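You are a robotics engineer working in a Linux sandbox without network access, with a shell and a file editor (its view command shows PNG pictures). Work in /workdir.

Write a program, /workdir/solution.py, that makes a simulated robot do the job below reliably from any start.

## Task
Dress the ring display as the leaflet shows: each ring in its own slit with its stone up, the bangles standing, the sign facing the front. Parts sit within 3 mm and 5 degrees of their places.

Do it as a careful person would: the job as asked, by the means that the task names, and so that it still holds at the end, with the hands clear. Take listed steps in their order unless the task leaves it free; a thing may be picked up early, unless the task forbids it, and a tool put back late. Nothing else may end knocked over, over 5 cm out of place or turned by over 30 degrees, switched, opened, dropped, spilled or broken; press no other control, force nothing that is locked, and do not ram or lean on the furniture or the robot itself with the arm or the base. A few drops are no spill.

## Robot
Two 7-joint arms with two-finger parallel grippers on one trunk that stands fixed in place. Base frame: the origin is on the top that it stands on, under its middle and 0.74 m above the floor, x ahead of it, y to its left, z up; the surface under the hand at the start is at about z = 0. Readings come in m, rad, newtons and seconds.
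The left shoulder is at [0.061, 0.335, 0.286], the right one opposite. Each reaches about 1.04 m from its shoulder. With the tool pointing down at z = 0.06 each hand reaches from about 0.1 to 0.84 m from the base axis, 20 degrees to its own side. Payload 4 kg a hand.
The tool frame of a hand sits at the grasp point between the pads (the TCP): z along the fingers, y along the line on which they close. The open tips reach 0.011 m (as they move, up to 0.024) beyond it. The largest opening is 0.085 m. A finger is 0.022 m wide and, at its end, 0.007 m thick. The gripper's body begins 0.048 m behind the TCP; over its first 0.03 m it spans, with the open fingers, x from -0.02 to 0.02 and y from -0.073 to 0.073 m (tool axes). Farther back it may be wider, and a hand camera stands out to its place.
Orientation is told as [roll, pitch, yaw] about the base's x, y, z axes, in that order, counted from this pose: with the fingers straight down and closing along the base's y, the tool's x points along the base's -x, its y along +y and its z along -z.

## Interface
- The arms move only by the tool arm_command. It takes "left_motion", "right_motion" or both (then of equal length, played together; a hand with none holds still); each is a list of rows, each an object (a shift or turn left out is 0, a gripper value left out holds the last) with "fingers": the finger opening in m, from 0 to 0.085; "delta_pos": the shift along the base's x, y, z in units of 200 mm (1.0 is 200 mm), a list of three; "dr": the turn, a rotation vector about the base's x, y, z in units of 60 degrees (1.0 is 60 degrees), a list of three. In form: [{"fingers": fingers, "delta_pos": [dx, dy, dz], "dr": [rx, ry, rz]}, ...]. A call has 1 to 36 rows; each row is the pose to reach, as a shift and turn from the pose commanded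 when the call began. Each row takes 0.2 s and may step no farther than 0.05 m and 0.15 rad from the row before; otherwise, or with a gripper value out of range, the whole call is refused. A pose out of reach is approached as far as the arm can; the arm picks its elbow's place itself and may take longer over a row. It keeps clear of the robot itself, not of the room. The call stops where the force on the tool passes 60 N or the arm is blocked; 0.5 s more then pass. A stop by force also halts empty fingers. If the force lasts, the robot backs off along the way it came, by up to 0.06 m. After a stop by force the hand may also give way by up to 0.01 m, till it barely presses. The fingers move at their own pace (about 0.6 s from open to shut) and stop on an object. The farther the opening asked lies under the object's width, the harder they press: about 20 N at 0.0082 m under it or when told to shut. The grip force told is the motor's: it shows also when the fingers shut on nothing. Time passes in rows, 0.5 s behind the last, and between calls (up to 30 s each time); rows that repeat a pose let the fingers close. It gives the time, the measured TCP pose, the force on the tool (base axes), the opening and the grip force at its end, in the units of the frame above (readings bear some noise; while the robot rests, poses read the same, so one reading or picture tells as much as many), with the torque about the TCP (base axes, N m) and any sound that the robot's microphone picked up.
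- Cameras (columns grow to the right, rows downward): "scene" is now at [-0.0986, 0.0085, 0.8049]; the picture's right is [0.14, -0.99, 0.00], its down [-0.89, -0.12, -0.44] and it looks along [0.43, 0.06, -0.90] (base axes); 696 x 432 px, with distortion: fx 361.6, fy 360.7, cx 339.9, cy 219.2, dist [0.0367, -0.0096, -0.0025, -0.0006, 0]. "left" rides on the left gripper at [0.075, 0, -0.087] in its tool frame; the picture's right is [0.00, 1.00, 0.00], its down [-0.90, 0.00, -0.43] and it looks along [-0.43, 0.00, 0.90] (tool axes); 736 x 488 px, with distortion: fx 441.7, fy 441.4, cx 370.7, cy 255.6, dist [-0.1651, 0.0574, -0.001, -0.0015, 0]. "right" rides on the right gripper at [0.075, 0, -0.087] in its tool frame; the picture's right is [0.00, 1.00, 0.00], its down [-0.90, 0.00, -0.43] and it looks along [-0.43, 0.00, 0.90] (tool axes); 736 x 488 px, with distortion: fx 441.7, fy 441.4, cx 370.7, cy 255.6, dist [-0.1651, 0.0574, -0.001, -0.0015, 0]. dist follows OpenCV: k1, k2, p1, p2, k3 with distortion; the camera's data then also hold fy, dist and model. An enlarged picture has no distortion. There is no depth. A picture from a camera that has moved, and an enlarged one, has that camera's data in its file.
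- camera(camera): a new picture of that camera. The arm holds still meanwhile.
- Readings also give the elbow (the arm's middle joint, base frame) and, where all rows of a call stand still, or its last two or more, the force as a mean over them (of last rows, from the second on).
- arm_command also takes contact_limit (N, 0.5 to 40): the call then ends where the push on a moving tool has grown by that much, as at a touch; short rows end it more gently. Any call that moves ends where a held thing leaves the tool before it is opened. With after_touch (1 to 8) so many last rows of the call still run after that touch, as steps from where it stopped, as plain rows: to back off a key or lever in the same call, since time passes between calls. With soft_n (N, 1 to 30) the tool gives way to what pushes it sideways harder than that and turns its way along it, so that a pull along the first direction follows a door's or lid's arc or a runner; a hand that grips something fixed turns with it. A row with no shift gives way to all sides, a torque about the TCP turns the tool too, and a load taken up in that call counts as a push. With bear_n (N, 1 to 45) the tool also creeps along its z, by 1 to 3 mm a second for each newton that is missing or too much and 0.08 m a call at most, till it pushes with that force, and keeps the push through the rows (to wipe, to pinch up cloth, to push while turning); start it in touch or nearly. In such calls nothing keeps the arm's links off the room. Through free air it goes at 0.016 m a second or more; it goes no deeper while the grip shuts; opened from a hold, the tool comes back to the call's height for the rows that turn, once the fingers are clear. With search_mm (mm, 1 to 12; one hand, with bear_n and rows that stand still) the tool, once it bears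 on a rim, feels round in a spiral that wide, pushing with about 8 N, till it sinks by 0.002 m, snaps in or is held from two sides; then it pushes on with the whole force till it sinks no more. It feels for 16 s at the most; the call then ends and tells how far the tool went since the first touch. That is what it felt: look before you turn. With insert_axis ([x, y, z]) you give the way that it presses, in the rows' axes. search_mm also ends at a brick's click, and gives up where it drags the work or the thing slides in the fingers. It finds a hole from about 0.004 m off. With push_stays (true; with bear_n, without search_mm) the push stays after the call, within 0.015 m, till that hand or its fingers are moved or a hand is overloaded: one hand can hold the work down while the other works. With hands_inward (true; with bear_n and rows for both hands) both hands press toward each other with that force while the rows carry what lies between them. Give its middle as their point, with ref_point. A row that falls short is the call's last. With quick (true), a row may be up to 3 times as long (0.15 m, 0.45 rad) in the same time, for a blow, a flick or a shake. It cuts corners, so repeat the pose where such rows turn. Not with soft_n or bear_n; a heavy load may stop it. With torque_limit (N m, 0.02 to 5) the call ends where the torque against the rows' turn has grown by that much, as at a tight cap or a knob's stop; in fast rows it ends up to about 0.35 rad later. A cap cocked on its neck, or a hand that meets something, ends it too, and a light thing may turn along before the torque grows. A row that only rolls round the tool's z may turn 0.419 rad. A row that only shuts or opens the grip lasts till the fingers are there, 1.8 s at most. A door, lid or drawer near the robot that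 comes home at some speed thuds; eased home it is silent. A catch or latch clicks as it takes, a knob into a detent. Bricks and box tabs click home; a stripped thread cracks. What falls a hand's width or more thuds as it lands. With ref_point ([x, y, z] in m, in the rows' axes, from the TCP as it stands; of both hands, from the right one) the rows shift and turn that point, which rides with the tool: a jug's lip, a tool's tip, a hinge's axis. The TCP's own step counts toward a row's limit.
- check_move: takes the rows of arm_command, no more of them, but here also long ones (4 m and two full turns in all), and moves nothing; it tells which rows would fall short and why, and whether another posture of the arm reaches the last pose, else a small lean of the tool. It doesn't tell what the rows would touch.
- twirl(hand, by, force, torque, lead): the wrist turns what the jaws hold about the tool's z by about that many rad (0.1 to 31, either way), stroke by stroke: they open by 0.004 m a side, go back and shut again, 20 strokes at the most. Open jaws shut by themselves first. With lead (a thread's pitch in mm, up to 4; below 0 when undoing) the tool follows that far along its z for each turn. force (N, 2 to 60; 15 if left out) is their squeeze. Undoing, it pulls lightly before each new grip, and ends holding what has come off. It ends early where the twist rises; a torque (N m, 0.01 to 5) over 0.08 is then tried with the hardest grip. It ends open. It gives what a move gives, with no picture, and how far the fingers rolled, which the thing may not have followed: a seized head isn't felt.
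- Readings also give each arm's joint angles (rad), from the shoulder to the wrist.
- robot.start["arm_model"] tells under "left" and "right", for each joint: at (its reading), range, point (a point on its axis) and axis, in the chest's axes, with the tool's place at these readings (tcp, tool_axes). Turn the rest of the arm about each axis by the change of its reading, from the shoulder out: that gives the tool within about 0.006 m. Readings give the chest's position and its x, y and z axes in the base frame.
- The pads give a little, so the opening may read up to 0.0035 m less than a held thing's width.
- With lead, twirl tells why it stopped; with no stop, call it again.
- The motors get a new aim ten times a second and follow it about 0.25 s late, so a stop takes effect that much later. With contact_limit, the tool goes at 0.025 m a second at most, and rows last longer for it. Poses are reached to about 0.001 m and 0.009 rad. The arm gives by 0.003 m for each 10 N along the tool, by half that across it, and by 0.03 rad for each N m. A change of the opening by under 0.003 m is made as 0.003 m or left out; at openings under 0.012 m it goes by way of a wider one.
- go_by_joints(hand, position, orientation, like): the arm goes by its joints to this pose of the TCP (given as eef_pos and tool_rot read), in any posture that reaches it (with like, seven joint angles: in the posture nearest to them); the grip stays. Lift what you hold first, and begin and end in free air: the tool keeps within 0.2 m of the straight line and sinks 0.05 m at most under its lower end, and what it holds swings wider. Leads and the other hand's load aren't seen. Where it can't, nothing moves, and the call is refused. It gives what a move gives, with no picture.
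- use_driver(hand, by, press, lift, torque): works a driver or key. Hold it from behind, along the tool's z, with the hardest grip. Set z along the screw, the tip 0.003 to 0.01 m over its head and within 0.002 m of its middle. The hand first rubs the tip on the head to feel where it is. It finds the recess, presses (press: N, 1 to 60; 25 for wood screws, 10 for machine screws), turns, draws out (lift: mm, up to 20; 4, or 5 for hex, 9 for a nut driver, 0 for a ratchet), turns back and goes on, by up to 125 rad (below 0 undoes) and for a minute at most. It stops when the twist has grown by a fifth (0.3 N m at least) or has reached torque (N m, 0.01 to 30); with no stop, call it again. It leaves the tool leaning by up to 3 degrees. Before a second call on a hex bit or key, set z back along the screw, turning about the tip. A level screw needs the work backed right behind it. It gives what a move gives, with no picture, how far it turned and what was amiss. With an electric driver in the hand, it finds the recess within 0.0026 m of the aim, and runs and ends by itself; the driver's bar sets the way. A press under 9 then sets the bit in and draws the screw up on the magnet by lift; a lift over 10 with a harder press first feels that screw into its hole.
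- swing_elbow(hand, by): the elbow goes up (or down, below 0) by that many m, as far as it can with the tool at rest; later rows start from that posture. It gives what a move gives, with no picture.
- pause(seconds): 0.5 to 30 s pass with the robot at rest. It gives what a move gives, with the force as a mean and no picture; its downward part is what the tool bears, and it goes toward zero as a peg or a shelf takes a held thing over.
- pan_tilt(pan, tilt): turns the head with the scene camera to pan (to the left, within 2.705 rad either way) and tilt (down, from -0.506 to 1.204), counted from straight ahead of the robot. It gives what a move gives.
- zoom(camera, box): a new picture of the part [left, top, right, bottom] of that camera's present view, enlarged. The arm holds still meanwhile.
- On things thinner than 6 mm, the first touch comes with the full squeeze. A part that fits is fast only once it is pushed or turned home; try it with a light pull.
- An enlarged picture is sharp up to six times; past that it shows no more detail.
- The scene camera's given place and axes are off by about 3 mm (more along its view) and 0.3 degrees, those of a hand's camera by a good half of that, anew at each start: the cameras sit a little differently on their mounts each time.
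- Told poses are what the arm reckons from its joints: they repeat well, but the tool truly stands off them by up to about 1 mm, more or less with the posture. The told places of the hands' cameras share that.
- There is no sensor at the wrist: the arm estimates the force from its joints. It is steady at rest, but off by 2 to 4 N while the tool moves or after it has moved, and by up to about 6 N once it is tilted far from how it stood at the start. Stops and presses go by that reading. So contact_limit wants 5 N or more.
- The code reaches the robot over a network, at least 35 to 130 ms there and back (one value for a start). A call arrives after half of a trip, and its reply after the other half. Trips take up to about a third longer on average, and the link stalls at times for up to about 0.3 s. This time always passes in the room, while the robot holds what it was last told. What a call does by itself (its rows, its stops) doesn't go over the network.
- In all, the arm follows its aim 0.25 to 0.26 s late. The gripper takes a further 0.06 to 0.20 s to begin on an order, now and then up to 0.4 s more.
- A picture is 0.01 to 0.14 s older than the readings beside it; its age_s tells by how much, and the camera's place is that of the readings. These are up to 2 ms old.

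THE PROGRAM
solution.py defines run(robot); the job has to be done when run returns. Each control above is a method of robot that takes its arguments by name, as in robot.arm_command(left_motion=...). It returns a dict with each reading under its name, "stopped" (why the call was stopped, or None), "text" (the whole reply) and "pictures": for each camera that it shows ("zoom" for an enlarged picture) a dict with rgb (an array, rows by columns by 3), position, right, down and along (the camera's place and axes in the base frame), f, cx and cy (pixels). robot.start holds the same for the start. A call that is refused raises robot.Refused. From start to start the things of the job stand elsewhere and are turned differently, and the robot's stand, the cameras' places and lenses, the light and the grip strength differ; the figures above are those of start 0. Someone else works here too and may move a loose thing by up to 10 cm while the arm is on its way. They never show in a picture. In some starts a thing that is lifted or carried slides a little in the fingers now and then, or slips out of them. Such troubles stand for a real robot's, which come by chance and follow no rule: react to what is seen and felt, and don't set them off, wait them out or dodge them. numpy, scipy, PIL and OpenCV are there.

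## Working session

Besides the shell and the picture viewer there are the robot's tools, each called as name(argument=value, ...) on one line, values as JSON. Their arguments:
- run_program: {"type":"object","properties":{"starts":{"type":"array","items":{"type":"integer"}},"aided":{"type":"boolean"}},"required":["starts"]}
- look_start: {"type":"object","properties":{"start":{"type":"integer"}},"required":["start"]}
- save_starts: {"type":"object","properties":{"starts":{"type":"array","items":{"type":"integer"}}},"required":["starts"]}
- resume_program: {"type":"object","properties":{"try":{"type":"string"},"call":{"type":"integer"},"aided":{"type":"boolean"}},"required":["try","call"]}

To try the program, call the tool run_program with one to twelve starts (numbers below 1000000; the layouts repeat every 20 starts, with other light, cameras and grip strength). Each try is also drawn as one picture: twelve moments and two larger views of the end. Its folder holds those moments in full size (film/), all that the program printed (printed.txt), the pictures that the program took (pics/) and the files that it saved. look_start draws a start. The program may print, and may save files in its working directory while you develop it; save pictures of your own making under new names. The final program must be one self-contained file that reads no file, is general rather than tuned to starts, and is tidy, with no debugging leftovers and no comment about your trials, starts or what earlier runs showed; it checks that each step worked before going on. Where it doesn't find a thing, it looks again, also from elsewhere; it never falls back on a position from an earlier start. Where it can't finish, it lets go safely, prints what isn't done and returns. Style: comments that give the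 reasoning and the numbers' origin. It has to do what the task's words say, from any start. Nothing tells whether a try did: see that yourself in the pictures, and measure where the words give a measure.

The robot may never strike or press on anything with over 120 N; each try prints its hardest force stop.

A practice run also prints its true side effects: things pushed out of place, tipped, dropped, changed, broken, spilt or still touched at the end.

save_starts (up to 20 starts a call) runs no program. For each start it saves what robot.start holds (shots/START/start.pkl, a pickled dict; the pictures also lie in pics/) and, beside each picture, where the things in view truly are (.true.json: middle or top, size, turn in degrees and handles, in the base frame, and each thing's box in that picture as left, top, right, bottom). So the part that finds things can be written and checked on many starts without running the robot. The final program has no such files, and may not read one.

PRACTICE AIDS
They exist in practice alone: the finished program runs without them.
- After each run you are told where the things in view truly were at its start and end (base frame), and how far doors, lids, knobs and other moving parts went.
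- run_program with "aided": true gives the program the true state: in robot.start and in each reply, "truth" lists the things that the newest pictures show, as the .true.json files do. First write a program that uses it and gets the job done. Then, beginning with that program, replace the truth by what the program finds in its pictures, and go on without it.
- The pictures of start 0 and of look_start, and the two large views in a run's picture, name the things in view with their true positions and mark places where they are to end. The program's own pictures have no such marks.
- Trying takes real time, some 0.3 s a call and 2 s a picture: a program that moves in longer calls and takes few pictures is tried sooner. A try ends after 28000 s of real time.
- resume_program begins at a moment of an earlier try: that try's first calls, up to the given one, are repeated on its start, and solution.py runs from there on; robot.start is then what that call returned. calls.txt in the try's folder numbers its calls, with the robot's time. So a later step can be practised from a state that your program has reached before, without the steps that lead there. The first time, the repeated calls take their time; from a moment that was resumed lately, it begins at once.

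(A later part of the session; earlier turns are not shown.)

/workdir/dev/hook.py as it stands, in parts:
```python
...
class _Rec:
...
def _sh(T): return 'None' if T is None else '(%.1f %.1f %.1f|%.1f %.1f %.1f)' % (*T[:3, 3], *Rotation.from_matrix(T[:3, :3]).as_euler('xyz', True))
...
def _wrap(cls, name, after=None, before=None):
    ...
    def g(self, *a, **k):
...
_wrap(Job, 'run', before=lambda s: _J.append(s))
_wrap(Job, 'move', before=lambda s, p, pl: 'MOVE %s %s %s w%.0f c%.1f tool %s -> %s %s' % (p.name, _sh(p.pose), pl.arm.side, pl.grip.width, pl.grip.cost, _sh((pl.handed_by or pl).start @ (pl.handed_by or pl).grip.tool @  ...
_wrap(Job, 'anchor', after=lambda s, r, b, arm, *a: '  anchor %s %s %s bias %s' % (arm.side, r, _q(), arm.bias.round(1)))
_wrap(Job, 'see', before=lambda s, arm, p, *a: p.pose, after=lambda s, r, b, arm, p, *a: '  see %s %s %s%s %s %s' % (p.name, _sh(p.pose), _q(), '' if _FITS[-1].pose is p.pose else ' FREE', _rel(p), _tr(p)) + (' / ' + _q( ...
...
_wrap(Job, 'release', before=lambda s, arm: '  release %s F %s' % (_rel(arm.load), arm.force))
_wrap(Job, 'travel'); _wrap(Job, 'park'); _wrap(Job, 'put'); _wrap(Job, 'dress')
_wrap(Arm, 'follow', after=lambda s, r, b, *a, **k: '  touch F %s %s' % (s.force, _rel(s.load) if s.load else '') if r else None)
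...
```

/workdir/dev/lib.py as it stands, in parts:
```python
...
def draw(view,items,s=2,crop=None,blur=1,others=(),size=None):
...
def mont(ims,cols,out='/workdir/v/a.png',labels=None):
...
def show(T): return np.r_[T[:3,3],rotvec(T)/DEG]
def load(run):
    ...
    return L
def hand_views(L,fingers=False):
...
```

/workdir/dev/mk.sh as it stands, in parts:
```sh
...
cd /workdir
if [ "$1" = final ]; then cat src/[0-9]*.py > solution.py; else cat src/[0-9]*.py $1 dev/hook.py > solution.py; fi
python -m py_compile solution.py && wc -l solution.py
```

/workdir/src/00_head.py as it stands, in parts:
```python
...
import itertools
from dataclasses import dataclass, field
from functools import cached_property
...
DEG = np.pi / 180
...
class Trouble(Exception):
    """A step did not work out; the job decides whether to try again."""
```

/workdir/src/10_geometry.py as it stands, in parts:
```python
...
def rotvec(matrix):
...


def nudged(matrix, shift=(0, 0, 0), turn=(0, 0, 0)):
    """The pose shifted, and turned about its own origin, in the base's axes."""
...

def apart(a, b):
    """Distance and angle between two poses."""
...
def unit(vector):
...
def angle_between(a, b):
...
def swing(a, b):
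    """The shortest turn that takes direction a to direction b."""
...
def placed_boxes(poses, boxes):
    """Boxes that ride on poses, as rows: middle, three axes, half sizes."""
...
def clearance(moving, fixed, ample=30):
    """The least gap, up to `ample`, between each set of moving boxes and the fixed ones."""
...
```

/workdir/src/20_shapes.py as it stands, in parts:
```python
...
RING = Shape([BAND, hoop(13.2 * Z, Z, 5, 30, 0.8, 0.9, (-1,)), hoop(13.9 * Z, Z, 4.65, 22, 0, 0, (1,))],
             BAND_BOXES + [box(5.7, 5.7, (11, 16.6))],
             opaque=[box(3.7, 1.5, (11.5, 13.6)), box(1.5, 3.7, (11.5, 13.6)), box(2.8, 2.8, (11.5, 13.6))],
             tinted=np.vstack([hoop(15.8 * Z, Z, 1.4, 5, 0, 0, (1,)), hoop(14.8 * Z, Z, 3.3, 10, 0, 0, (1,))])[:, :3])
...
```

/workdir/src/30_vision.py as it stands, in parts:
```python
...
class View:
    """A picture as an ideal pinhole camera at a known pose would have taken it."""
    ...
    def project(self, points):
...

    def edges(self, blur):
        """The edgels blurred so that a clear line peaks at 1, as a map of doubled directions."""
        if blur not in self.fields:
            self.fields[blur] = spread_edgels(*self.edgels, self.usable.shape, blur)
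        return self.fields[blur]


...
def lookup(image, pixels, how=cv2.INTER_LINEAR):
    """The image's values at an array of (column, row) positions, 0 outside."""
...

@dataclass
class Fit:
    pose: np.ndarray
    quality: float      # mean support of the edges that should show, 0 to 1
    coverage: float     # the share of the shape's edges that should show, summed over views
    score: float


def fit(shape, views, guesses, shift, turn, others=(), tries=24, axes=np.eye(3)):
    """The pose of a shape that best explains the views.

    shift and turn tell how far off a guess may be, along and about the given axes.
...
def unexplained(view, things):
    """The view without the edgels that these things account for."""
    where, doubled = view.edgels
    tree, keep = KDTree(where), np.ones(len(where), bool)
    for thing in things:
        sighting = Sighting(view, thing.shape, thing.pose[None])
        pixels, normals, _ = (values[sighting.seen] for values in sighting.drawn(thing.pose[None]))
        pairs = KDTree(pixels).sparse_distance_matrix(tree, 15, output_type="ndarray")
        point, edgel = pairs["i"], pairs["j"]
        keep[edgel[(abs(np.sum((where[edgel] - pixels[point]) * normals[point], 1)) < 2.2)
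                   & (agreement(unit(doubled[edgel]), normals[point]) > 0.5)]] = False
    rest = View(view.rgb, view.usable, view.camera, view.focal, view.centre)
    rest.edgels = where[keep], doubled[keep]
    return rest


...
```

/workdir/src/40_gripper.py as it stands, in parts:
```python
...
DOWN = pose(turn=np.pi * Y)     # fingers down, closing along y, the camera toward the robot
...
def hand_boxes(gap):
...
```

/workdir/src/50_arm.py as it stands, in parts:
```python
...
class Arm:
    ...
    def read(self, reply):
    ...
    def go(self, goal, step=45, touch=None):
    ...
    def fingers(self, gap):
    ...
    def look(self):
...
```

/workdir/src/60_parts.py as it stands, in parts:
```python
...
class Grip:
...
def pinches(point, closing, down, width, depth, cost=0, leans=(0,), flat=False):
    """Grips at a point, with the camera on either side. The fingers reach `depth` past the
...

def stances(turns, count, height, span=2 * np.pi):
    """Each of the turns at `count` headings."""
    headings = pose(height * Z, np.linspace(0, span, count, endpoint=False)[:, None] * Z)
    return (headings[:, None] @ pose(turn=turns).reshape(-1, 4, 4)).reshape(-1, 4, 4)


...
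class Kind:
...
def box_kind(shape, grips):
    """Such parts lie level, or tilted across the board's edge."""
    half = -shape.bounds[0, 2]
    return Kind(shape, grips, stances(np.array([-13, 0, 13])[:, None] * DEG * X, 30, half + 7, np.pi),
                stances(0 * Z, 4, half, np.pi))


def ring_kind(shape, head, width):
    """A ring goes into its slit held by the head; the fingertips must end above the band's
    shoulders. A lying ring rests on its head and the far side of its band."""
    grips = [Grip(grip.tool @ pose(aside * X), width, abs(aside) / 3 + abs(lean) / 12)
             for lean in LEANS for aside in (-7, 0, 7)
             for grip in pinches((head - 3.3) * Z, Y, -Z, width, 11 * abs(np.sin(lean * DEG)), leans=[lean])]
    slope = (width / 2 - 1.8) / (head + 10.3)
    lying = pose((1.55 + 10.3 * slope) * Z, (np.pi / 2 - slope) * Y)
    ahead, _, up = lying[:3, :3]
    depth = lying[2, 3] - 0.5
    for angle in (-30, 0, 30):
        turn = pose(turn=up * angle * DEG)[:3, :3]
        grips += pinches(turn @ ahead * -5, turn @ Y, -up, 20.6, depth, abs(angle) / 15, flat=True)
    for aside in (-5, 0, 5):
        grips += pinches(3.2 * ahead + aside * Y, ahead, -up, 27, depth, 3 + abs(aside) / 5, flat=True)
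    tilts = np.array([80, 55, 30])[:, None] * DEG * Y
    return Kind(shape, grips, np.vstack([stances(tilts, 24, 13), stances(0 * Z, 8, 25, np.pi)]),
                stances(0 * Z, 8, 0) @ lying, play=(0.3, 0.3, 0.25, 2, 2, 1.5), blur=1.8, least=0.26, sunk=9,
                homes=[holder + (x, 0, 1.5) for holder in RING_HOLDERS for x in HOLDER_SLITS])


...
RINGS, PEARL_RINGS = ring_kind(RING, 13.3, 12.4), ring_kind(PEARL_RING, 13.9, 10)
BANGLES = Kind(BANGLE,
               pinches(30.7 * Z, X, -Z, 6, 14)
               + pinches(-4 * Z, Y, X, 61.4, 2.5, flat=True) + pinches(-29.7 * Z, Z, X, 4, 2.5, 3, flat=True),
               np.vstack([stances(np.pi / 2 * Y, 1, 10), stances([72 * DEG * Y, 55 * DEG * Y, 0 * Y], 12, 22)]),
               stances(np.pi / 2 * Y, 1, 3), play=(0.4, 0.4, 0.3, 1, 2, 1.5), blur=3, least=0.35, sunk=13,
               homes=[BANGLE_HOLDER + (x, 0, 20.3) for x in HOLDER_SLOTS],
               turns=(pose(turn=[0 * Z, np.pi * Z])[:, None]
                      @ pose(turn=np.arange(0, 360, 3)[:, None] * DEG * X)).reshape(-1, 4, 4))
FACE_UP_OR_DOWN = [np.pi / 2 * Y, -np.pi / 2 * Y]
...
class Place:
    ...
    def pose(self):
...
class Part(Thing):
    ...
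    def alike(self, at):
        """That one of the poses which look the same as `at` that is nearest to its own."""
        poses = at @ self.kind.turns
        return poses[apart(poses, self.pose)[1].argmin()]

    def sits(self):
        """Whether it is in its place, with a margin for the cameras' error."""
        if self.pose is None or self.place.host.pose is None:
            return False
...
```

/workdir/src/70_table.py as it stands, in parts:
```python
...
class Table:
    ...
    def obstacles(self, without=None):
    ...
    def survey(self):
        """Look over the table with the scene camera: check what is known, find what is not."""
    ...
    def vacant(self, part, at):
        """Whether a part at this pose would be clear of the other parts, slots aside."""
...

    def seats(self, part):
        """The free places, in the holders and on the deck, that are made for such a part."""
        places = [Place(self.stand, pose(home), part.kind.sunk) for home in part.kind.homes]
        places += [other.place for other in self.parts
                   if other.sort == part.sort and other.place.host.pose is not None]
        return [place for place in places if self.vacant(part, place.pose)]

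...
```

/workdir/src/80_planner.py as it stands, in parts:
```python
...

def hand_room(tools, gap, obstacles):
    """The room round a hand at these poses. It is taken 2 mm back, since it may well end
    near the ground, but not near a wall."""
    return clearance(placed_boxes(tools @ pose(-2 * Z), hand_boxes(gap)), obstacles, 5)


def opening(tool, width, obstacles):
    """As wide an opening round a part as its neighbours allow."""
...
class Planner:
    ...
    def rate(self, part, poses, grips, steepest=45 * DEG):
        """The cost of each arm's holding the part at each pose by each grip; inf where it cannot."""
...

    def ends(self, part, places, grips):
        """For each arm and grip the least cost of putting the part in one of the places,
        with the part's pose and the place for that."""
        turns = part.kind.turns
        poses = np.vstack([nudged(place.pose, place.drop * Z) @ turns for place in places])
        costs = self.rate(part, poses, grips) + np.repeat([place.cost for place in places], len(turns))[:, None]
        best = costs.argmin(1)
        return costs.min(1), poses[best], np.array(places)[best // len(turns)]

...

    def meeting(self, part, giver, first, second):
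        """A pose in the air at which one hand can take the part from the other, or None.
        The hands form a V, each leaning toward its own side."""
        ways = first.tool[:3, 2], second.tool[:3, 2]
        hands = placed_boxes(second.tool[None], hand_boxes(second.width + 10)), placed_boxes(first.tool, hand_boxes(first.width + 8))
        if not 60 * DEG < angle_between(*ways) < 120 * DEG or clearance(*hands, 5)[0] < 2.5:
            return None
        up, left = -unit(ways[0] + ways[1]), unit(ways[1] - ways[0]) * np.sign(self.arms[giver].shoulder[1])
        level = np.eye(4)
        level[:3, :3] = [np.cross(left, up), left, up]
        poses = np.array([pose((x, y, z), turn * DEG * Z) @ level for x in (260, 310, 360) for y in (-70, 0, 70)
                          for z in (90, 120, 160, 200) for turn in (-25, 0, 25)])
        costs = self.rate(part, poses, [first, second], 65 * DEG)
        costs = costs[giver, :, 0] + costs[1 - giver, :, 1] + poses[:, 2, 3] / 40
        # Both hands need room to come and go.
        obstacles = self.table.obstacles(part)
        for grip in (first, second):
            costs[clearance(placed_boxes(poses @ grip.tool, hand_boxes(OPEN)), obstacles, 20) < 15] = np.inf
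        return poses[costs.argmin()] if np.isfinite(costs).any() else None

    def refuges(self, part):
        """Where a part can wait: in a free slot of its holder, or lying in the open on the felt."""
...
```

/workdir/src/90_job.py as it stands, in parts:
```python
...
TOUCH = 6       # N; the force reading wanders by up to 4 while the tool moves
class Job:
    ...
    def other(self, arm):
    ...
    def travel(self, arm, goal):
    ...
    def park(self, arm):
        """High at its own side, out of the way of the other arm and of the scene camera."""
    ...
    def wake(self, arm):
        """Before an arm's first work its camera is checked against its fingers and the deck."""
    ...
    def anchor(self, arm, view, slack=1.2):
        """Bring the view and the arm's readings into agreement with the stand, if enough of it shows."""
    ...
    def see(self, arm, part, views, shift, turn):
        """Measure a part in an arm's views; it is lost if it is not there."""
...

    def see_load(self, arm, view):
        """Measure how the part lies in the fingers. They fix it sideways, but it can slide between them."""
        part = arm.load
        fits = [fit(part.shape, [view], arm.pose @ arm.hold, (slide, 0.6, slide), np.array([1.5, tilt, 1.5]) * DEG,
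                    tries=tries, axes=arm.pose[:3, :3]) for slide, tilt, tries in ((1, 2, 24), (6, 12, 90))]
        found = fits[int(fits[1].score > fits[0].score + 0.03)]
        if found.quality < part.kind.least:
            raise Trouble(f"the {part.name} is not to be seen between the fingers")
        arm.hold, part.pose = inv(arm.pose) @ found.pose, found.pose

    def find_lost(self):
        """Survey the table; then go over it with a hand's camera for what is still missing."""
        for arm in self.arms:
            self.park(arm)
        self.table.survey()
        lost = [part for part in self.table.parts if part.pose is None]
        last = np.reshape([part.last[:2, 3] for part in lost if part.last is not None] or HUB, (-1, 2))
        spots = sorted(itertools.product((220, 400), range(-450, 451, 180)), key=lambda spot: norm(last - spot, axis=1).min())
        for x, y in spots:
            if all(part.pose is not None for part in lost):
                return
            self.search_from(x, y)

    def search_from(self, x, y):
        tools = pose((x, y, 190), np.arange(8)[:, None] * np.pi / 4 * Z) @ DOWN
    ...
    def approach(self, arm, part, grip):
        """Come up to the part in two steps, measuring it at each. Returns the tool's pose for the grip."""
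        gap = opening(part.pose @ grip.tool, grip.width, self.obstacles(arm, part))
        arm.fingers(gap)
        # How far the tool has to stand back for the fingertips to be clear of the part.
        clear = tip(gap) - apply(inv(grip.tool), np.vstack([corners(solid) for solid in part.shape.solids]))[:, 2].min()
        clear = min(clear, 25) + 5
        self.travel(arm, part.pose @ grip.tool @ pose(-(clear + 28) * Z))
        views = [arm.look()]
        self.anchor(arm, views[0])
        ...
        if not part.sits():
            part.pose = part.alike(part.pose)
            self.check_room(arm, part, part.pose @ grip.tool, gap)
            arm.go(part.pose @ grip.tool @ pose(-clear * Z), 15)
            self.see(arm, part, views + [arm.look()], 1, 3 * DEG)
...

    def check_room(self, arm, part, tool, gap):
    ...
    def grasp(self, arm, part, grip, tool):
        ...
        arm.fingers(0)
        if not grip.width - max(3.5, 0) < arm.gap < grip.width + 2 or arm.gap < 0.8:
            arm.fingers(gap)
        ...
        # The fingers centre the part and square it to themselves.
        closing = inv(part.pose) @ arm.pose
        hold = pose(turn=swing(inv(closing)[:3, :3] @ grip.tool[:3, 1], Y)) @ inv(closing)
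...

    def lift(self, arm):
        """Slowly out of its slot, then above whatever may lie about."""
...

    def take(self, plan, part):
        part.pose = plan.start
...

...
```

```bash
cd /workdir && cat > dev/ev.sh <<'E'
#!/bin/bash
# ev.sh run from to : events without anchors
f=$(ls -d /workdir/runs/$1*|head -1)/events.txt
awk -v a=${2:-0} -v b=${3:-99999} '$1>=a && $1<=b' $f | grep -v -e '  anchor .* True' | cut -c1-${W:-200}
E
chmod +x dev/ev.sh; dev/ev.sh 013 65 | head -70
```

```text
  65   93.3   see frame (258.3 17.2 28.7|-0.1 0.0 0.0) q0.55 c0.81 s0.20 off (-0.2 0.1 0.1|-0.1 0.0 0.1) T [254  16  30] tilt 0 / q0.56 c0.81 s0.21
  65   93.3 MOVE pad (382.4 318.7 17.6|-0.3 -0.7 86.1) right w39 c0.0 tool (382.0 314.6 44.1|0.3 12.7 -93.8) -> (254.9 84.2 63.2|0.0 12.0 179.8) 
  70   99.9   anchor right False q0.31 c0.03 s0.01 bias [ 4.5  1.  -0. ]
  70   99.9   see pad (382.3 319.4 18.0|-0.5 -0.3 -94.1) q0.85 c0.79 s0.43  T [378 318  18] tilt 0
  73  102.7   see pad (382.4 319.4 18.0|-0.0 -0.2 -94.1) q0.84 c1.59 s0.86  T [378 318  18] tilt 0 / q0.85 c0.79 s0.43
  75  107.3   grasp gap 39.2 err (-0.3 0.2 0.2|0.0 -0.0 -0.2)
  79  112.9   lose pad q0.84 c1.59 s0.86
  79  112.9 TROUBLE the pad slipped out of the fingers
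  91  118.5 SURVEY (272.4 1.1 24.1|0.0 0.0 -0.1) pad (311.4 182.0 18.0|-0.7 -0.4 35.3); pad (417.3 147.6 16.4|9.1 6.5 55.8); orange ring (251.4 -183.7 25.7|-0.4 0.1 0.5); red ring (279.0 -248.2 25.3|0
  91  118.5 MOVE pad (311.4 182.0 18.0|-0.7 -0.4 35.3) right w39 c0.0 tool (311.0 182.2 42.8|0.7 0.4 -144.7) -> (258.7 84.2 61.4|0.0 -0.0 179.8) 
  96  131.5   see pad (312.1 182.5 17.7|-0.2 -0.4 -144.5) q0.80 c0.85 s0.43  T [307 181  18] tilt 0
  99  134.1   see pad (312.0 182.5 17.4|-0.1 -0.5 -144.6) q0.80 c1.70 s0.84  T [307 181  18] tilt 0 / q0.80 c0.85 s0.43
 101  137.9   grasp gap 39.2 err (0.1 -0.1 -0.4|0.2 0.1 -0.1)
 107  144.1   load d (-0.2 -0.0 0.2|-0.6 -0.3 -0.0) q0.73 c0.79 s0.33 / q0.73 c0.79 s0.34 off (-0.0 -0.6 26.9|-0.3 -0.3 -0.2)T [254  84  60] tilt 0
 109  148.2   release off (0.0 -0.6 4.2|-0.0 0.0 -0.1) F [ 0.2 -0.3  1.4]
 113  151.7   see pad (258.5 84.5 32.3|0.0 -0.2 179.7) q0.81 c0.80 s0.40 off (0.1 -0.3 0.2|-0.0 -0.2 -0.1) T [254  83  33] tilt 0 / q0.82 c0.80 s0.42
 113  151.7 MOVE pad (417.3 147.6 16.4|9.1 6.5 55.8) right w39 c0.0 tool (422.1 147.6 40.8|-9.1 -6.5 -124.2) -> (258.3 17.2 61.5|0.1 -0.0 -180.0) 
 118  157.2   anchor right False q0.67 c0.07 s0.02 bias [4.4 1.  0.2]
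 118  157.2   see pad (417.2 148.4 17.2|-9.5 -6.9 -124.5) q0.80 c0.85 s0.42  T [413 147  17] tilt 12
 121  159.9   see pad (417.1 148.2 16.9|-9.6 -7.1 -124.5) q0.77 c1.70 s0.79  T [413 147  17] tilt 12 / q0.80 c0.85 s0.42
 123  163.1   grasp gap 39.2 err (-0.2 -0.2 -0.7|-0.1 0.0 0.2)
 127  168.4   lose pad q0.77 c1.70 s0.79
 127  168.4 TROUBLE the pad slipped out of the fingers
 139  173.4 SURVEY (272.4 1.1 24.1|0.0 0.0 -0.1) pad (333.8 82.9 42.8|5.2 -21.3 166.4); orange ring (251.4 -183.7 25.7|-0.4 0.1 0.5); red ring (279.0 -248.2 25.3|0.7 0.3 0.2); pink ring (195.6 -183.7 
 139  173.4 MOVE pad (333.8 82.9 42.8|5.2 -21.3 166.4) left w39 c0.0 tool (340.4 83.8 68.8|4.9 -9.4 167.5) -> (254.6 17.2 63.3|0.1 12.0 -180.0) 
 145  186.8   calibrate left q0.80 c1.00 s0.50 [ 75.5   1.5 -87. ]
 150  192.6   see pad (336.8 83.3 39.4|6.3 -21.1 166.2) q0.73 c0.72 s0.30  T [332  82  39] tilt 22
 153  195.4   see pad (336.7 83.5 38.9|5.6 -22.0 166.2) q0.62 c1.41 s0.45  T [332  82  39] tilt 22 / q0.73 c0.72 s0.30
 155  199.8   grasp gap 39.2 err (0.4 0.0 0.4|-0.2 0.1 0.0)
 161  205.8   load d (-0.4 -0.1 0.0|-0.7 0.4 0.3) q0.67 c0.74 s0.28 / q0.67 c0.74 s0.28 off (0.1 0.1 26.6|-0.6 0.1 0.2)T [253  16  59] tilt 1
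 163  210.0   release off (-0.3 -0.0 4.8|-0.1 0.1 -0.3) F [0.8 1.  2.8]
 167  213.5   see pad (258.4 17.1 32.4|0.0 -0.2 -179.9) q0.78 c0.79 s0.37 off (-0.1 0.1 0.2|-0.0 -0.2 0.0) T [254  16  33] tilt 0 / q0.80 c0.79 s0.39
 167  213.5 MOVE orange ring (251.4 -183.7 25.7|-0.4 0.1 0.5) left w12 c0.0 tool (251.5 -183.4 60.2|0.4 -0.1 -179.5) -> (290.2 84.4 76.7|0.0 -0.2 179.7) 
 172  218.4   see orange ring (251.3 -183.8 25.6|1.3 -0.1 179.9) q0.38 c0.68 s0.05  T [ 247 -185   29] tilt 1 / q0.38 c0.68 s0.06
 175  221.2   see orange ring (251.3 -183.7 25.7|1.5 0.4 -179.7) q0.36 c1.36 s0.08  T [ 247 -185   29] tilt 1 / q0.37 c1.36 s0.10
 177  224.5   grasp gap 12.4 err (-0.2 -0.0 -0.4|-0.1 -0.1 0.1)
 183  230.7   load d (-1.6 0.0 13.4|0.1 47.0 0.1) q0.36 c0.58 s0.03 / q0.60 c0.64 s0.13 T [285  83  68] tilt 2
 183  230.7 TROUBLE no room for the fingers at the orange ring
 183  230.7 MOVE orange ring (291.7 84.7 76.8|-0.1 46.7 179.8) right w12 c2.0 tool (274.9 84.8 106.2|-0.1 22.7 179.8) -> (300.2 84.3 74.6|0.0 -24.2 179.7) 
 190  242.1   lose orange ring q0.19 c0.97 s-0.12
 190  242.1 TROUBLE the orange ring is not where it was
 202  248.7 SURVEY (272.4 1.1 24.1|0.0 0.0 -0.1) orange ring None; red ring (279.0 -248.2 25.3|0.7 0.3 0.2); pink ring (195.6 -183.7 25.8|-0.4 -1.2 1.2); pearl ring (222.9 -249.0 25.5|-1.5 0.8 0.7); b
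 207  260.5 MOVE orange ring (220.9 88.4 168.9|-0.1 47.0 134.8) right w12 c2.0 tool (208.9 100.3 198.2|0.1 -23.0 -45.1) -> (280.2 84.4 74.6|0.0 23.8 179.7) 
 214  271.5   lose orange ring q0.26 c0.87 s-0.07
 214  271.5 TROUBLE the orange ring is not where it was
 226  278.7 SURVEY (272.4 1.1 24.1|0.0 0.0 -0.1) orange ring None; red ring (279.0 -248.2 25.3|0.7 0.3 0.2); pink ring (195.6 -183.7 25.8|-0.4 -1.2 1.2); pearl ring (222.9 -249.0 25.5|-1.5 0.8 0.7); b
 231  290.4 MOVE orange ring (222.1 89.0 169.3|0.3 47.1 135.2) right w12 c2.0 tool (210.2 101.0 198.6|-0.2 -23.1 -44.9) -> (280.2 84.4 74.6|0.0 23.8 179.7) 
 238  302.1   lose orange ring q0.25 c0.86 s-0.07
 238  302.1 TROUBLE the orange ring is not where it was
 250  309.3 SURVEY (272.4 1.1 24.1|0.0 0.0 -0.1) orange ring None; red ring (279.0 -248.2 25.3|0.7 0.3 0.2); pink ring (195.6 -183.7 25.8|-0.4 -1.2 1.2); pearl ring (222.9 -249.0 25.5|-1.5 0.8 0.7); b
 255  320.0 MOVE orange ring (220.6 88.3 168.3|0.2 47.0 135.1) right w12 c2.0 tool (208.7 100.3 197.6|-0.1 -23.0 -44.9) -> (280.2 84.4 74.6|0.0 23.8 179.7) 
 262  330.9   see orange ring (220.4 85.4 169.3|-15.2 -54.1 -14.9) q0.26 c0.86 s-0.06  T unseen
 265  333.8   see orange ring (221.7 85.5 170.8|-25.8 -58.6 0.6) q0.27 c1.76 s-0.10  T unseen / q0.26 c0.86 s-0.06
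 269  339.7 TROUBLE the fingers did not shut on the orange ring as they should
 269  339.7 MOVE orange ring (221.7 85.5 170.8|-25.8 -58.6 0.6) right w12 c2.0 tool (201.9 99.4 194.5|16.3 36.0 168.0) -> (300.2 84.3 74.6|0.0 -24.2 179.7) 
 274  347.8   lose orange ring q0.12 c0.96 s-0.19
 274  347.8 TROUBLE the orange ring is not where it was
 286  356.5 SURVEY (272.4 1.1 24.1|0.0 0.0 -0.1) orange ring (386.5 -220.7 12.9|-0.9 55.6 -0.0); red ring (279.0 -248.2 25.3|0.7 0.3 0.2); pink ring (195.6 -183.7 25.8|-0.4 -1.2 1.2); pearl ring (222.
 286  356.5 TROUBLE no grip on the orange ring
 286  356.5 TROUBLE no grip on the orange ring
 286  356.5 TROUBLE no grip on the orange ring
 286  356.5 TROUBLE no grip on the orange ring
 286  356.5 TROUBLE no grip on the orange ring
 286  356.5 TROUBLE no grip on the orange ring
 286  356.5 TROUBLE no grip on the orange ring
 286  356.5 TROUBLE no grip on the orange ring
 286  356.5 TROUBLE no grip on the orange ring
 286  356.5 TROUBLE no grip on the orange ring
 286  356.5 END real 461 cpu 66
```

```bash
cd /workdir/dev; cat > t25.py <<'E'
from lib import *
L=load('013_start0'); V={v.i:v for v in hand_views(L)}
for i in (79,127): print(L[i][2]['stopped'],L[i][2]['text'][:700],len(L[i][1]['right_motion']))
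v=V[183]; g=RINGS.grips; g=[x for x in g if x.cost==0]; T=v.tool@inv(g[0].tool)
F=fit(RING,[v],T,(1,.6,1),2*DEG,axes=v.tool[:3,:3]); print(F.quality,show(inv(T)@F.pose))
u=v.project(T[None,:3,3])[0].astype(int); c=v.rgb[u[1]-75:u[1]+75,u[0]-75:u[0]+75,::-1]
mont([draw(v,[],1)[20:520,150:650],draw(v,[(RING,F.pose)],crop=35,size=500),cv2.resize(c,(500,500),interpolation=cv2.INTER_CUBIC)],3)
E
python t25.py
```

```text
stopped in row 13 (right hand): the held thing left the tool; the commanded pose is now the measured one time: 112.9
left_eef_pos: [0.2396, 0.4551, 0.4497]
left_tool_rot: [0.002, -0.004, 3.142]
left_wrist_force: [-0.2, -1.6, -2.4]
left_moment: [0.33, 0.01, 0.02]
left_finger_gap: 0.0853
left_finger_force: 0.0
left_joint angles: [-0.452, -0.216, 0.112, 1.587, 0.024, 1.773, 0.567]
left_elbow: [-0.023, 0.296, 0.6969]
right_eef_pos: [0.2887, 0.152, 0.094]
right_tool_rot: [0.007, 0.165, -2.691]
right_wrist_force: [0.3, 0.9, -0.3]
right_moment: [0.08, -0.04, 0.09]
right_finger_gap: 0.0
right_finger_force: 16.0
right_joint angles: [0.897, 0.745, -0.485, 1.62, 0.625, 0.824, -1.229]
right_elbow: [0.242, -0.1131, 0.5969]
right joints allow a turn about the tool's z of: [2.967, -4.712]
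chest position: [0.0 19
stopped in row 11 (right hand): the held thing left the tool; the commanded pose is now the measured one time: 168.4
left_eef_pos: [0.2396, 0.455, 0.4497]
left_tool_rot: [0.002, -0.004, 3.142]
left_wrist_force: [0.0, -1.4, -2.4]
left_moment: [0.29, 0.01, 0.03]
left_finger_gap: 0.0853
left_finger_force: 0.0
left_joint angles: [-0.452, -0.216, 0.113, 1.587, 0.024, 1.773, 0.567]
left_elbow: [-0.023, 0.296, 0.6969]
right_eef_pos: [0.2989, 0.0519, 0.159]
right_tool_rot: [-0.012, -0.054, -2.877]
right_wrist_force: [0.5, -0.1, 0.6]
right_moment: [0.06, -0.1, -0.06]
right_finger_gap: 0.0
right_finger_force: 15.6
right_joint angles: [0.621, 0.581, -0.548, 1.672, 0.29, 1.007, -0.993]
right_elbow: [0.2491, -0.2018, 0.6391]
right joints allow a turn about the tool's z of: [3.316, -4.887]
chest position: [0 16
0.3574039383877878 [ 0.01  0.04  0.69  0.17 -1.84 -0.39]
```

View /workdir/v/a.png

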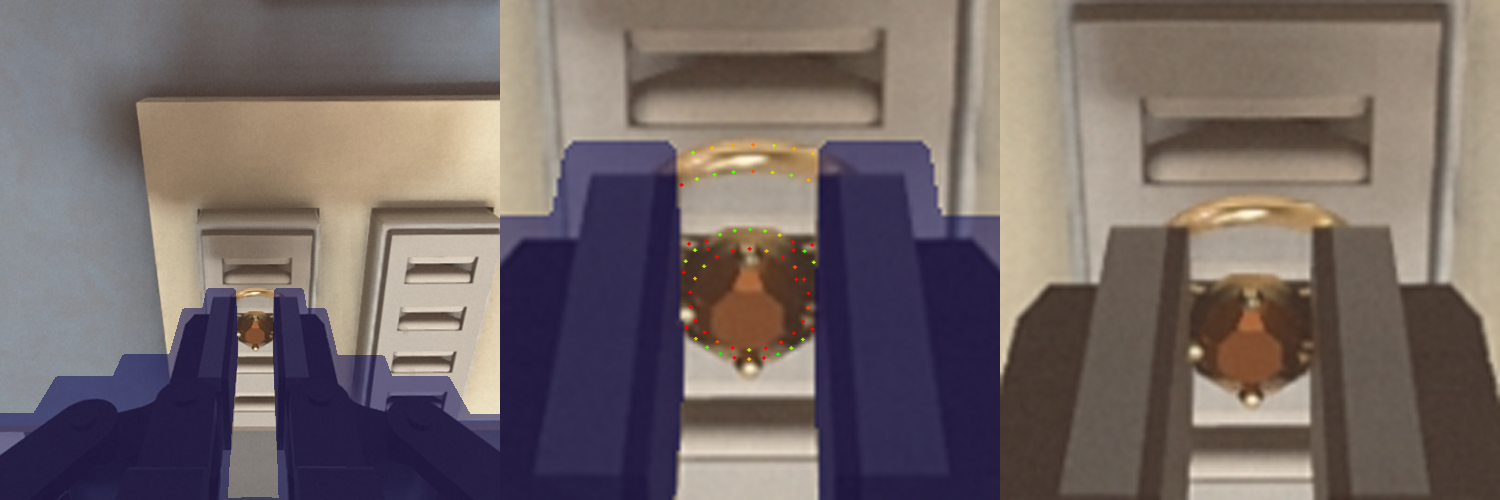

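```bash
cd /workdir && python - <<'E'
def sub(f,a,b):
    s=open(f).read(); assert a in s,(f,a); open(f,'w').write(s.replace(a,b))
sub('src/30_vision.py','''    rest = View(view.rgb, view.usable, view.camera, view.focal, view.centre)
    rest.edgels = where[keep], doubled[keep]
    return rest
''','''    return view.keeping(keep)


def steady(view, earlier):
    """A hand's view with only the edgels that stayed in place as it moved: those of its load."""
    where, doubled = view.edgels
    return view.keeping(np.sum(lookup(earlier.edges(1), where) * unit(doubled), 1) > 0.12)
''')
sub('src/30_vision.py','''    def edges(self, blur):''','''    def keeping(self, which):
        rest = View(self.rgb, self.usable, self.camera, self.focal, self.centre)
        rest.edgels = [values[which] for values in self.edgels]
        return rest

    def edges(self, blur):''')
s=open('src/80_planner.py').read()
a=s.index('@dataclass'); b=s.index('def hand_room')
s=s[:a]+'''@dataclass
class Plan:
    """How an arm takes a part and where it brings it: to a place, or to the other hand's grip."""
    arm: Arm
    grip: Grip
    goal: np.ndarray        # the part's pose there
    place: Place = None
    next_grip: Grip = None


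'''+s[b:]
a=s.index('    def ends('); b=s.index('    def meeting')
s=s[:a]+'''    def plan(self, part):
        """The best way on for a part: to its place, else to the other hand, else to a refuge."""
        holding = [arm.load is part for arm in self.arms]
        if any(holding):
            arm = self.arms[holding.index(True)]
            grips, taking = [Grip(inv(arm.hold), arm.gap)], np.where(holding, 0, np.inf)[:, None]
        else:
            grips = part.kind.grips
            # An arm that is at work goes on, unless the other does clearly better.
            taking = (self.rate(part, part.pose[None], grips)[:, 0] + [grip.cost for grip in grips]
                      + [[2 * arm.parked] for arm in self.arms])
            possible = np.isfinite(taking).any(0)
            grips, taking = list(np.array(grips)[possible]), taking[:, possible]
        plan = None
        if grips and self.table.ready(part):
            plan = self.direct(part, grips, taking, [part.place]) or self.handover(part, grips, taking)
        if grips and not plan:
            plan = self.direct(part, grips, taking, self.refuges(part))
        if not plan:
            raise Trouble(f"no grip or no way for the {part.name}")
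        return plan

    def direct(self, part, grips, taking, places):
        if not places:
            return None
        turns = part.kind.turns
        goals = np.vstack([nudged(place.pose, place.drop * Z) @ turns for place in places])
        costs = self.rate(part, goals, grips) + taking[:, None]
        costs += np.repeat([place.cost for place in places], len(turns))[:, None]
        if np.isinf(costs).all():
            return None
        arm, goal, grip = np.unravel_index(costs.argmin(), costs.shape)
        return Plan(self.arms[arm], grips[grip], goals[goal], places[goal // len(turns)])

    def handover(self, part, grips, taking):
        seconds = part.kind.grips
        goals = nudged(part.place.pose, part.place.drop * Z) @ part.kind.turns
        putting = self.rate(part, goals, seconds).min(1) + [grip.cost for grip in seconds]
        ways = [np.array([grip.tool[:3, 2] for grip in some]) for some in (grips, seconds)]
        # The hands meet in a V of about a right angle.
        spread = (angle_between(ways[0][:, None], ways[1]) - np.pi / 2) / (30 * DEG)
        costs = taking[:, :, None] + putting[::-1, None] + np.where(abs(spread) < 1, 2 * spread ** 2, np.inf)
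        for rank in np.argsort(costs, axis=None)[:min(np.isfinite(costs).sum(), 300)]:
            giver, first, second = np.unravel_index(rank, costs.shape)
            meeting = self.meeting(part, giver, grips[first], seconds[second])
            if meeting is not None:
                return Plan(self.arms[giver], grips[first], meeting, next_grip=seconds[second])
        return None

'''+s[b:]
s=s.replace('''        hands = placed_boxes(second.tool[None], hand_boxes(second.width + 10)), placed_boxes(first.tool, hand_boxes(first.width + 8))
        if not 60 * DEG < angle_between(*ways) < 120 * DEG or clearance(*hands, 5)[0] < 2.5:
''','''        hands = [placed_boxes(grip.tool, hand_boxes(grip.width + 9)) for grip in (first, second)]
        if clearance(hands[0][None], hands[1], 5)[0] < 2.5:
''')
open('src/80_planner.py','w').write(s)
sub('src/70_table.py','''    def seats(self, part):''','''    def ready(self, part):
        """Whether the part's place is there and free."""
        host = part.place.host
        return (host is self.stand or host.sits()) and self.vacant(part, part.place.pose)

    def seats(self, part):''')
sub('src/60_parts.py','''               pinches(30.7 * Z, X, -Z, 6, 14)
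               + pinches(-4 * Z, Y, X, 61.4, 2.5, flat=True) + pinches(-29.7 * Z, Z, X, 4, 2.5, 3, flat=True),
''','''               all_round(pinches(30.7 * Z, X, -Z, 6, 14), 24)
               + all_round([grip for down in (X, -X) for grip in pinches(-4 * Z, Y, down, 61.4, 2.5, flat=True)
                            + pinches(-29.7 * Z, Z, down, 2, 2.5, 3, flat=True)], 12),
''')
sub('src/60_parts.py','np.arange(0, 360, 3)','np.arange(0, 360, 12)')
sub('src/60_parts.py','''def stances(''','''def all_round(grips, count):
    """The grips repeated about the part's x."""
    return [replace(grip, tool=pose(turn=angle * X) @ grip.tool)
            for angle in np.linspace(0, 2 * np.pi, count, endpoint=False) for grip in grips]


def stances(''')
sub('src/00_head.py','dataclass, field','dataclass, field, replace')
sub('src/60_parts.py','''    for aside in (-5, 0, 5):
        grips += pinches(3.2 * ahead + aside * Y, ahead, -up, 27, depth, 3 + abs(aside) / 5, flat=True)
''','''    for aside in (-5, 0, 5):
        grips += pinches(3.2 * ahead + aside * Y, ahead, -up, 27, depth, 3 + abs(aside) / 5, flat=True)
    grips += [replace(grip, tool=pose(turn=np.pi * Z) @ grip.tool) for grip in grips if grip.flat]
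''')
sub('src/60_parts.py','''    return Kind(shape, grips, stances(np.array([-13''','''    grips = grips + [replace(grip, tool=pose(turn=np.pi * Z) @ grip.tool) for grip in grips if grip.cost]
    return Kind(shape, grips, stances(np.array([-13''')
sub('src/60_parts.py','''        poses = at @ self.kind.turns
        return poses[apart(poses, self.pose)[1].argmin()]
''','''        poses = at @ self.kind.turns
        nearest = poses[apart(poses, self.pose)[1].argmin()]
        if self.kind is BANGLES:
            nearest = nearest @ pose(turn=rotvec(inv(nearest) @ self.pose) * X)
        return nearest
''')
s=open('src/90_job.py').read()
a=s.index('    def see_load'); b=s.index('    def find_lost')
s=s[:a]+'''    def see_load(self, arm, view):
        """Measure how the part lies in the fingers. They fix it sideways, but it can slide between them."""
        part = arm.load
        fits = [fit(part.shape, [view], arm.pose @ arm.hold, (slide, 0.6, slide), np.array([1.5, tilt, 1.5]) * DEG,
                    tries=tries, axes=arm.pose[:3, :3]) for slide, tilt, tries in ((1, 2, 24), (5, 10, 90))]
        found = fits[int(fits[1].score > fits[0].score + 0.05)]
        if found.quality < 0.7 * part.kind.least:
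            raise Trouble(f"the {part.name} is not to be seen between the fingers")
        arm.hold, part.pose = inv(arm.pose) @ found.pose, found.pose

    def bring(self, arm, at):
        """Carry the load to a pose and measure it there. Returns the view."""
        tool = at @ inv(arm.hold)
        self.travel(arm, tool @ pose((0, 5, -10)))
        earlier = arm.look()
        arm.go(tool, 5, TOUCH)
        view = arm.look()
        self.anchor(arm, view)
        self.see_load(arm, steady(view, earlier))
        return view

'''+s[b:]
a=s.index('        closing = inv(part.pose)'); b=s.index('    def lift')
s=s[:a]+'''        hold = inv(arm.pose) @ part.pose
        arm.hold = nudged(hold, (inv(grip.tool) - hold)[1, 3] * Y, swing(hold[:3, :3] @ grip.tool[:3, 1], Y))
        arm.load, arm.shut_at, part.checked = part, arm.gap, False

'''+s[b:]
a=s.index('    def take(')
s=s[:a]+'''    def take(self, part, plan):
        arm = plan.arm
        self.wake(arm)
        if plan.next_grip:
            self.wake(self.other(arm))
        self.park(self.other(arm))
        tool = self.approach(arm, part, plan.grip)
        if not part.sits():
            self.grasp(arm, part, plan.grip, tool)
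            self.lift(arm)

    def release(self, arm):
        gap = opening(arm.pose, arm.gap + 1, self.obstacles(arm))
        arm.load = None
        arm.fingers(max(gap, 13))
        arm.go(arm.aim @ pose(-30 * Z), 10)

    def put(self, plan):
        """Bring the load into the place, let it go and see how it sits."""
        arm, part, place = plan.arm, plan.arm.load, plan.place
        turn = inv(nudged(place.pose, place.drop * Z)) @ plan.goal

        def above(height):
            return nudged(place.pose @ turn, height * Z)

        view = self.bring(arm, above(place.depth + 12))
        if place.host is not self.table.stand:
            self.see(arm, place.host, [view], 1, 1.5 * DEG)
        distance, angle = apart(above(place.depth + 12), part.pose)
        if distance > 5 or angle > 5 * DEG:
            raise Trouble(f"the {part.name} has slid in the fingers")
        self.check_room(arm, part, above(place.drop) @ inv(arm.hold), arm.gap + 4)
        arm.go(above(place.depth + 4) @ inv(arm.hold), 5)
        arm.go(above(place.drop or -3) @ inv(arm.hold), 1.5, TOUCH)
        if part.pose[2, 3] > above(place.drop + 2.2)[2, 3]:
            arm.go(above(place.depth + 12) @ inv(arm.hold), 5)
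            raise Trouble(f"the {part.name} did not go in")
        self.release(arm)
        part.pose = nudged(part.pose, -place.drop * Z)
        view = arm.look()
        self.anchor(arm, view)
        self.see(arm, part, [view], 1.2, 3 * DEG)

    def hand_over(self, plan):
        giver, taker, part = plan.arm, self.other(plan.arm), plan.arm.load
        self.bring(giver, plan.goal)
        self.grasp(taker, part, plan.next_grip, self.approach(taker, part, plan.next_grip))
        self.release(giver)
        self.park(giver)

    def held(self):
        return [arm.load for arm in self.arms if arm.load]

    def undone(self):
        return [part for part in self.table.parts if not (part.checked and part.sits())]

    def step(self, part):
        """Do the next thing for a part, from whatever state it is in."""
        if part in self.held():
            plan = self.planner.plan(part)
            (self.put if plan.place else self.hand_over)(plan)
        elif part.pose is None:
            self.find_lost()
        else:
            self.take(part, self.planner.plan(part))

    def run(self):
        troubles = 0
        while self.undone() and troubles < 12:
            try:
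                self.step((self.held() or self.undone())[0])
            except Trouble as trouble:
                troubles += 1
                print(trouble)
        for arm in self.arms:
            self.park(arm)
        print("Not done:", ", ".join(part.name for part in self.undone()))


def run(robot):
    Job(robot).run()
'''
s=s.replace("            part.pose = part.alike(part.pose)\n","")
s=s.replace("if not grip.width - max(3.5, 0) < arm.gap < grip.width + 2 or arm.gap < 0.8:","if not max(grip.width - 3.5, 0.8) < arm.gap < grip.width + 2:")
s=s.replace("            self.search_from(x, y)\n","            self.search_from(x, y)\n        raise Trouble(\"not everything is to be found\")\n")
open('src/90_job.py','w').write(s)
s=open('dev/hook.py').read()
a=s.index("_wrap(Job, 'move'"); b=s.index("_wrap(Job, 'anchor'")
s=s[:a]+'''_wrap(Planner, 'plan', after=lambda s, pl, b, p: '%s %s %s %s w%.0f c%.1f tool %s -> %s %s' % ('PUT' if pl.arm.load else 'TAKE', p.name, _sh(p.pose), pl.arm.side, pl.grip.width, pl.grip.cost, _sh(p.pose @ pl.grip.tool @ DOWN), _sh(pl.goal @ pl.grip.tool @ DOWN), ('HANDOVER ' + _sh(pl.goal @ pl.next_grip.tool @ DOWN) if pl.next_grip else '' if pl.place is p.place else 'REFUGE')))
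'''+s[b:]
s=s.replace("_wrap(Job, 'dress')","_wrap(Job, 'step')")
open('dev/hook.py','w').write(s)
E
cat > dev/t18.py <<'E'
from lib import *
def fake(s):
    L=load(f'010_start{s}'); Zs=[r for n,k,r in L if n=='zoom']; sc=[r for n,k,r in L if n=='camera' and k['camera']=='scene'][0]; q=Zs[1:]+Zs[:1]
    return types.SimpleNamespace(start=L[0][2],pan_tilt=lambda **k:0,camera=lambda **k:sc,zoom=lambda **k:q.pop(0))
eul=lambda T:np.r_[T[:3,3],Rotation.from_matrix(T[:3,:3]).as_euler('xyz',True)].round().astype(int)
def dry(J,parts=None,quiet=False):
  for p in parts or J.table.parts:
    out=[]
    for it in range(5):
        t=time.time()
        try: pl=J.planner.plan(p)
        except Trouble as e: out.append('NONE'); break
        a=pl.arm; out.append(f'{a.side} w{pl.grip.width:.0f} c{pl.grip.cost:.1f} {eul(p.pose@pl.grip.tool@DOWN)} {eul(pl.goal@pl.grip.tool@DOWN)} %.1fs'%(time.time()-t)+(' HANDOVER' if pl.next_grip else '' if pl.place is p.place else ' REFUGE'))
        a.load=None; p.pose=pl.goal
        if pl.next_grip: o=J.other(a); o.load=p; o.hold=inv(pl.next_grip.tool); o.gap=pl.next_grip.width
        else: p.pose=nudged(pl.goal,-pl.place.drop*Z)
        for b in J.arms: b.parked=b is not a
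        if pl.place is p.place: break
    for a in J.arms: a.load=None
    if not quiet or len(out)>1 or out[0]=='NONE': print('  ',p.name,'\n       '.join(out))
if __name__=='__main__':
  for s in map(int,sys.argv[1:]):
    J=Job(fake(s)); J.table.survey(); print(s); dry(J,quiet=s!=24)
E
cd dev; python t18.py 24 25 34; ./mk.sh
```

```text
24
   frame right w45 c0.0 [185 210  38   0   0 -48] [ 257  -18   50    0    0 -180] 0.0s
   frame right w45 c0.0 [ 233   89   38    1    0 -180] [ 257  -85   50    0    0 -180] 0.0s
   pad right w39 c0.0 [342 243  43   0   1 -59] [ 257  -18   61    0    0 -180] 0.0s
   pad right w39 c0.0 [ 385   94   42    0    1 -104] [ 257  -85   61    0    0 -180] 0.0s
   orange ring left w12 c0.0 [ 251 -286   60   -1   -1 -179] [ 226  -18   77    0    0 -180] 0.0s
   red ring right w12 c1.0 [ 284 -352   59   -2  -13  180] [ 252  -18   76    0  -12 -180] 0.0s
   pink ring NONE
   pearl ring left w10 c0.0 [ 223 -351   61    1    0 -180] [ 289  -18   77    0    0 -180] 0.0s
   black ring left w12 c0.0 [ 223 -286   60    0   -1  180] [ 226  -85   77    0    0 -180] 0.0s
   purple ring left w12 c1.0 [ 246 -351   60    0  -11    0] [ 252  -85   76    0  -12 -180] 0.0s
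   green ring left w12 c0.0 [ 279 -287   60   -1    0 -180] [ 268  -85   77    0    0 -180] 0.0s
   blue ring left w12 c0.0 [ 195 -352   60   -2    0 -179] [ 289  -85   77    0    0 -180] 0.0s
   block right w70 c1.0 [ 354 -411   38    0  -12  -90] [ 257 -168   50    0  -12  -90] 0.0s
   gold bangle right w6 c0.0 [ 372 -306   85    0    0  -90] [ 241 -161  104    0  -12  -90] 0.0s
   silver bangle right w6 c0.0 [ 335 -295   84   -1  -15  -89] [ 273 -167  104    0   -3  -90] 0.0s
   sign right w3 c0.0 [391 -62  91  -3   1 -89] [ 323 -169  106    0    0  -90] 0.0s
25
   blue ring left w21 c0.0 [ 196 -322   33    0    5  139] [360  19 131   0 -46 -90] 0.0s HANDOVER
       right w12 c0.0 [360 -23 145   0 -46  90] [ 291   17   76    0  -12 -180] 0.0s
34
   green ring NONE
1698 solution.py
```

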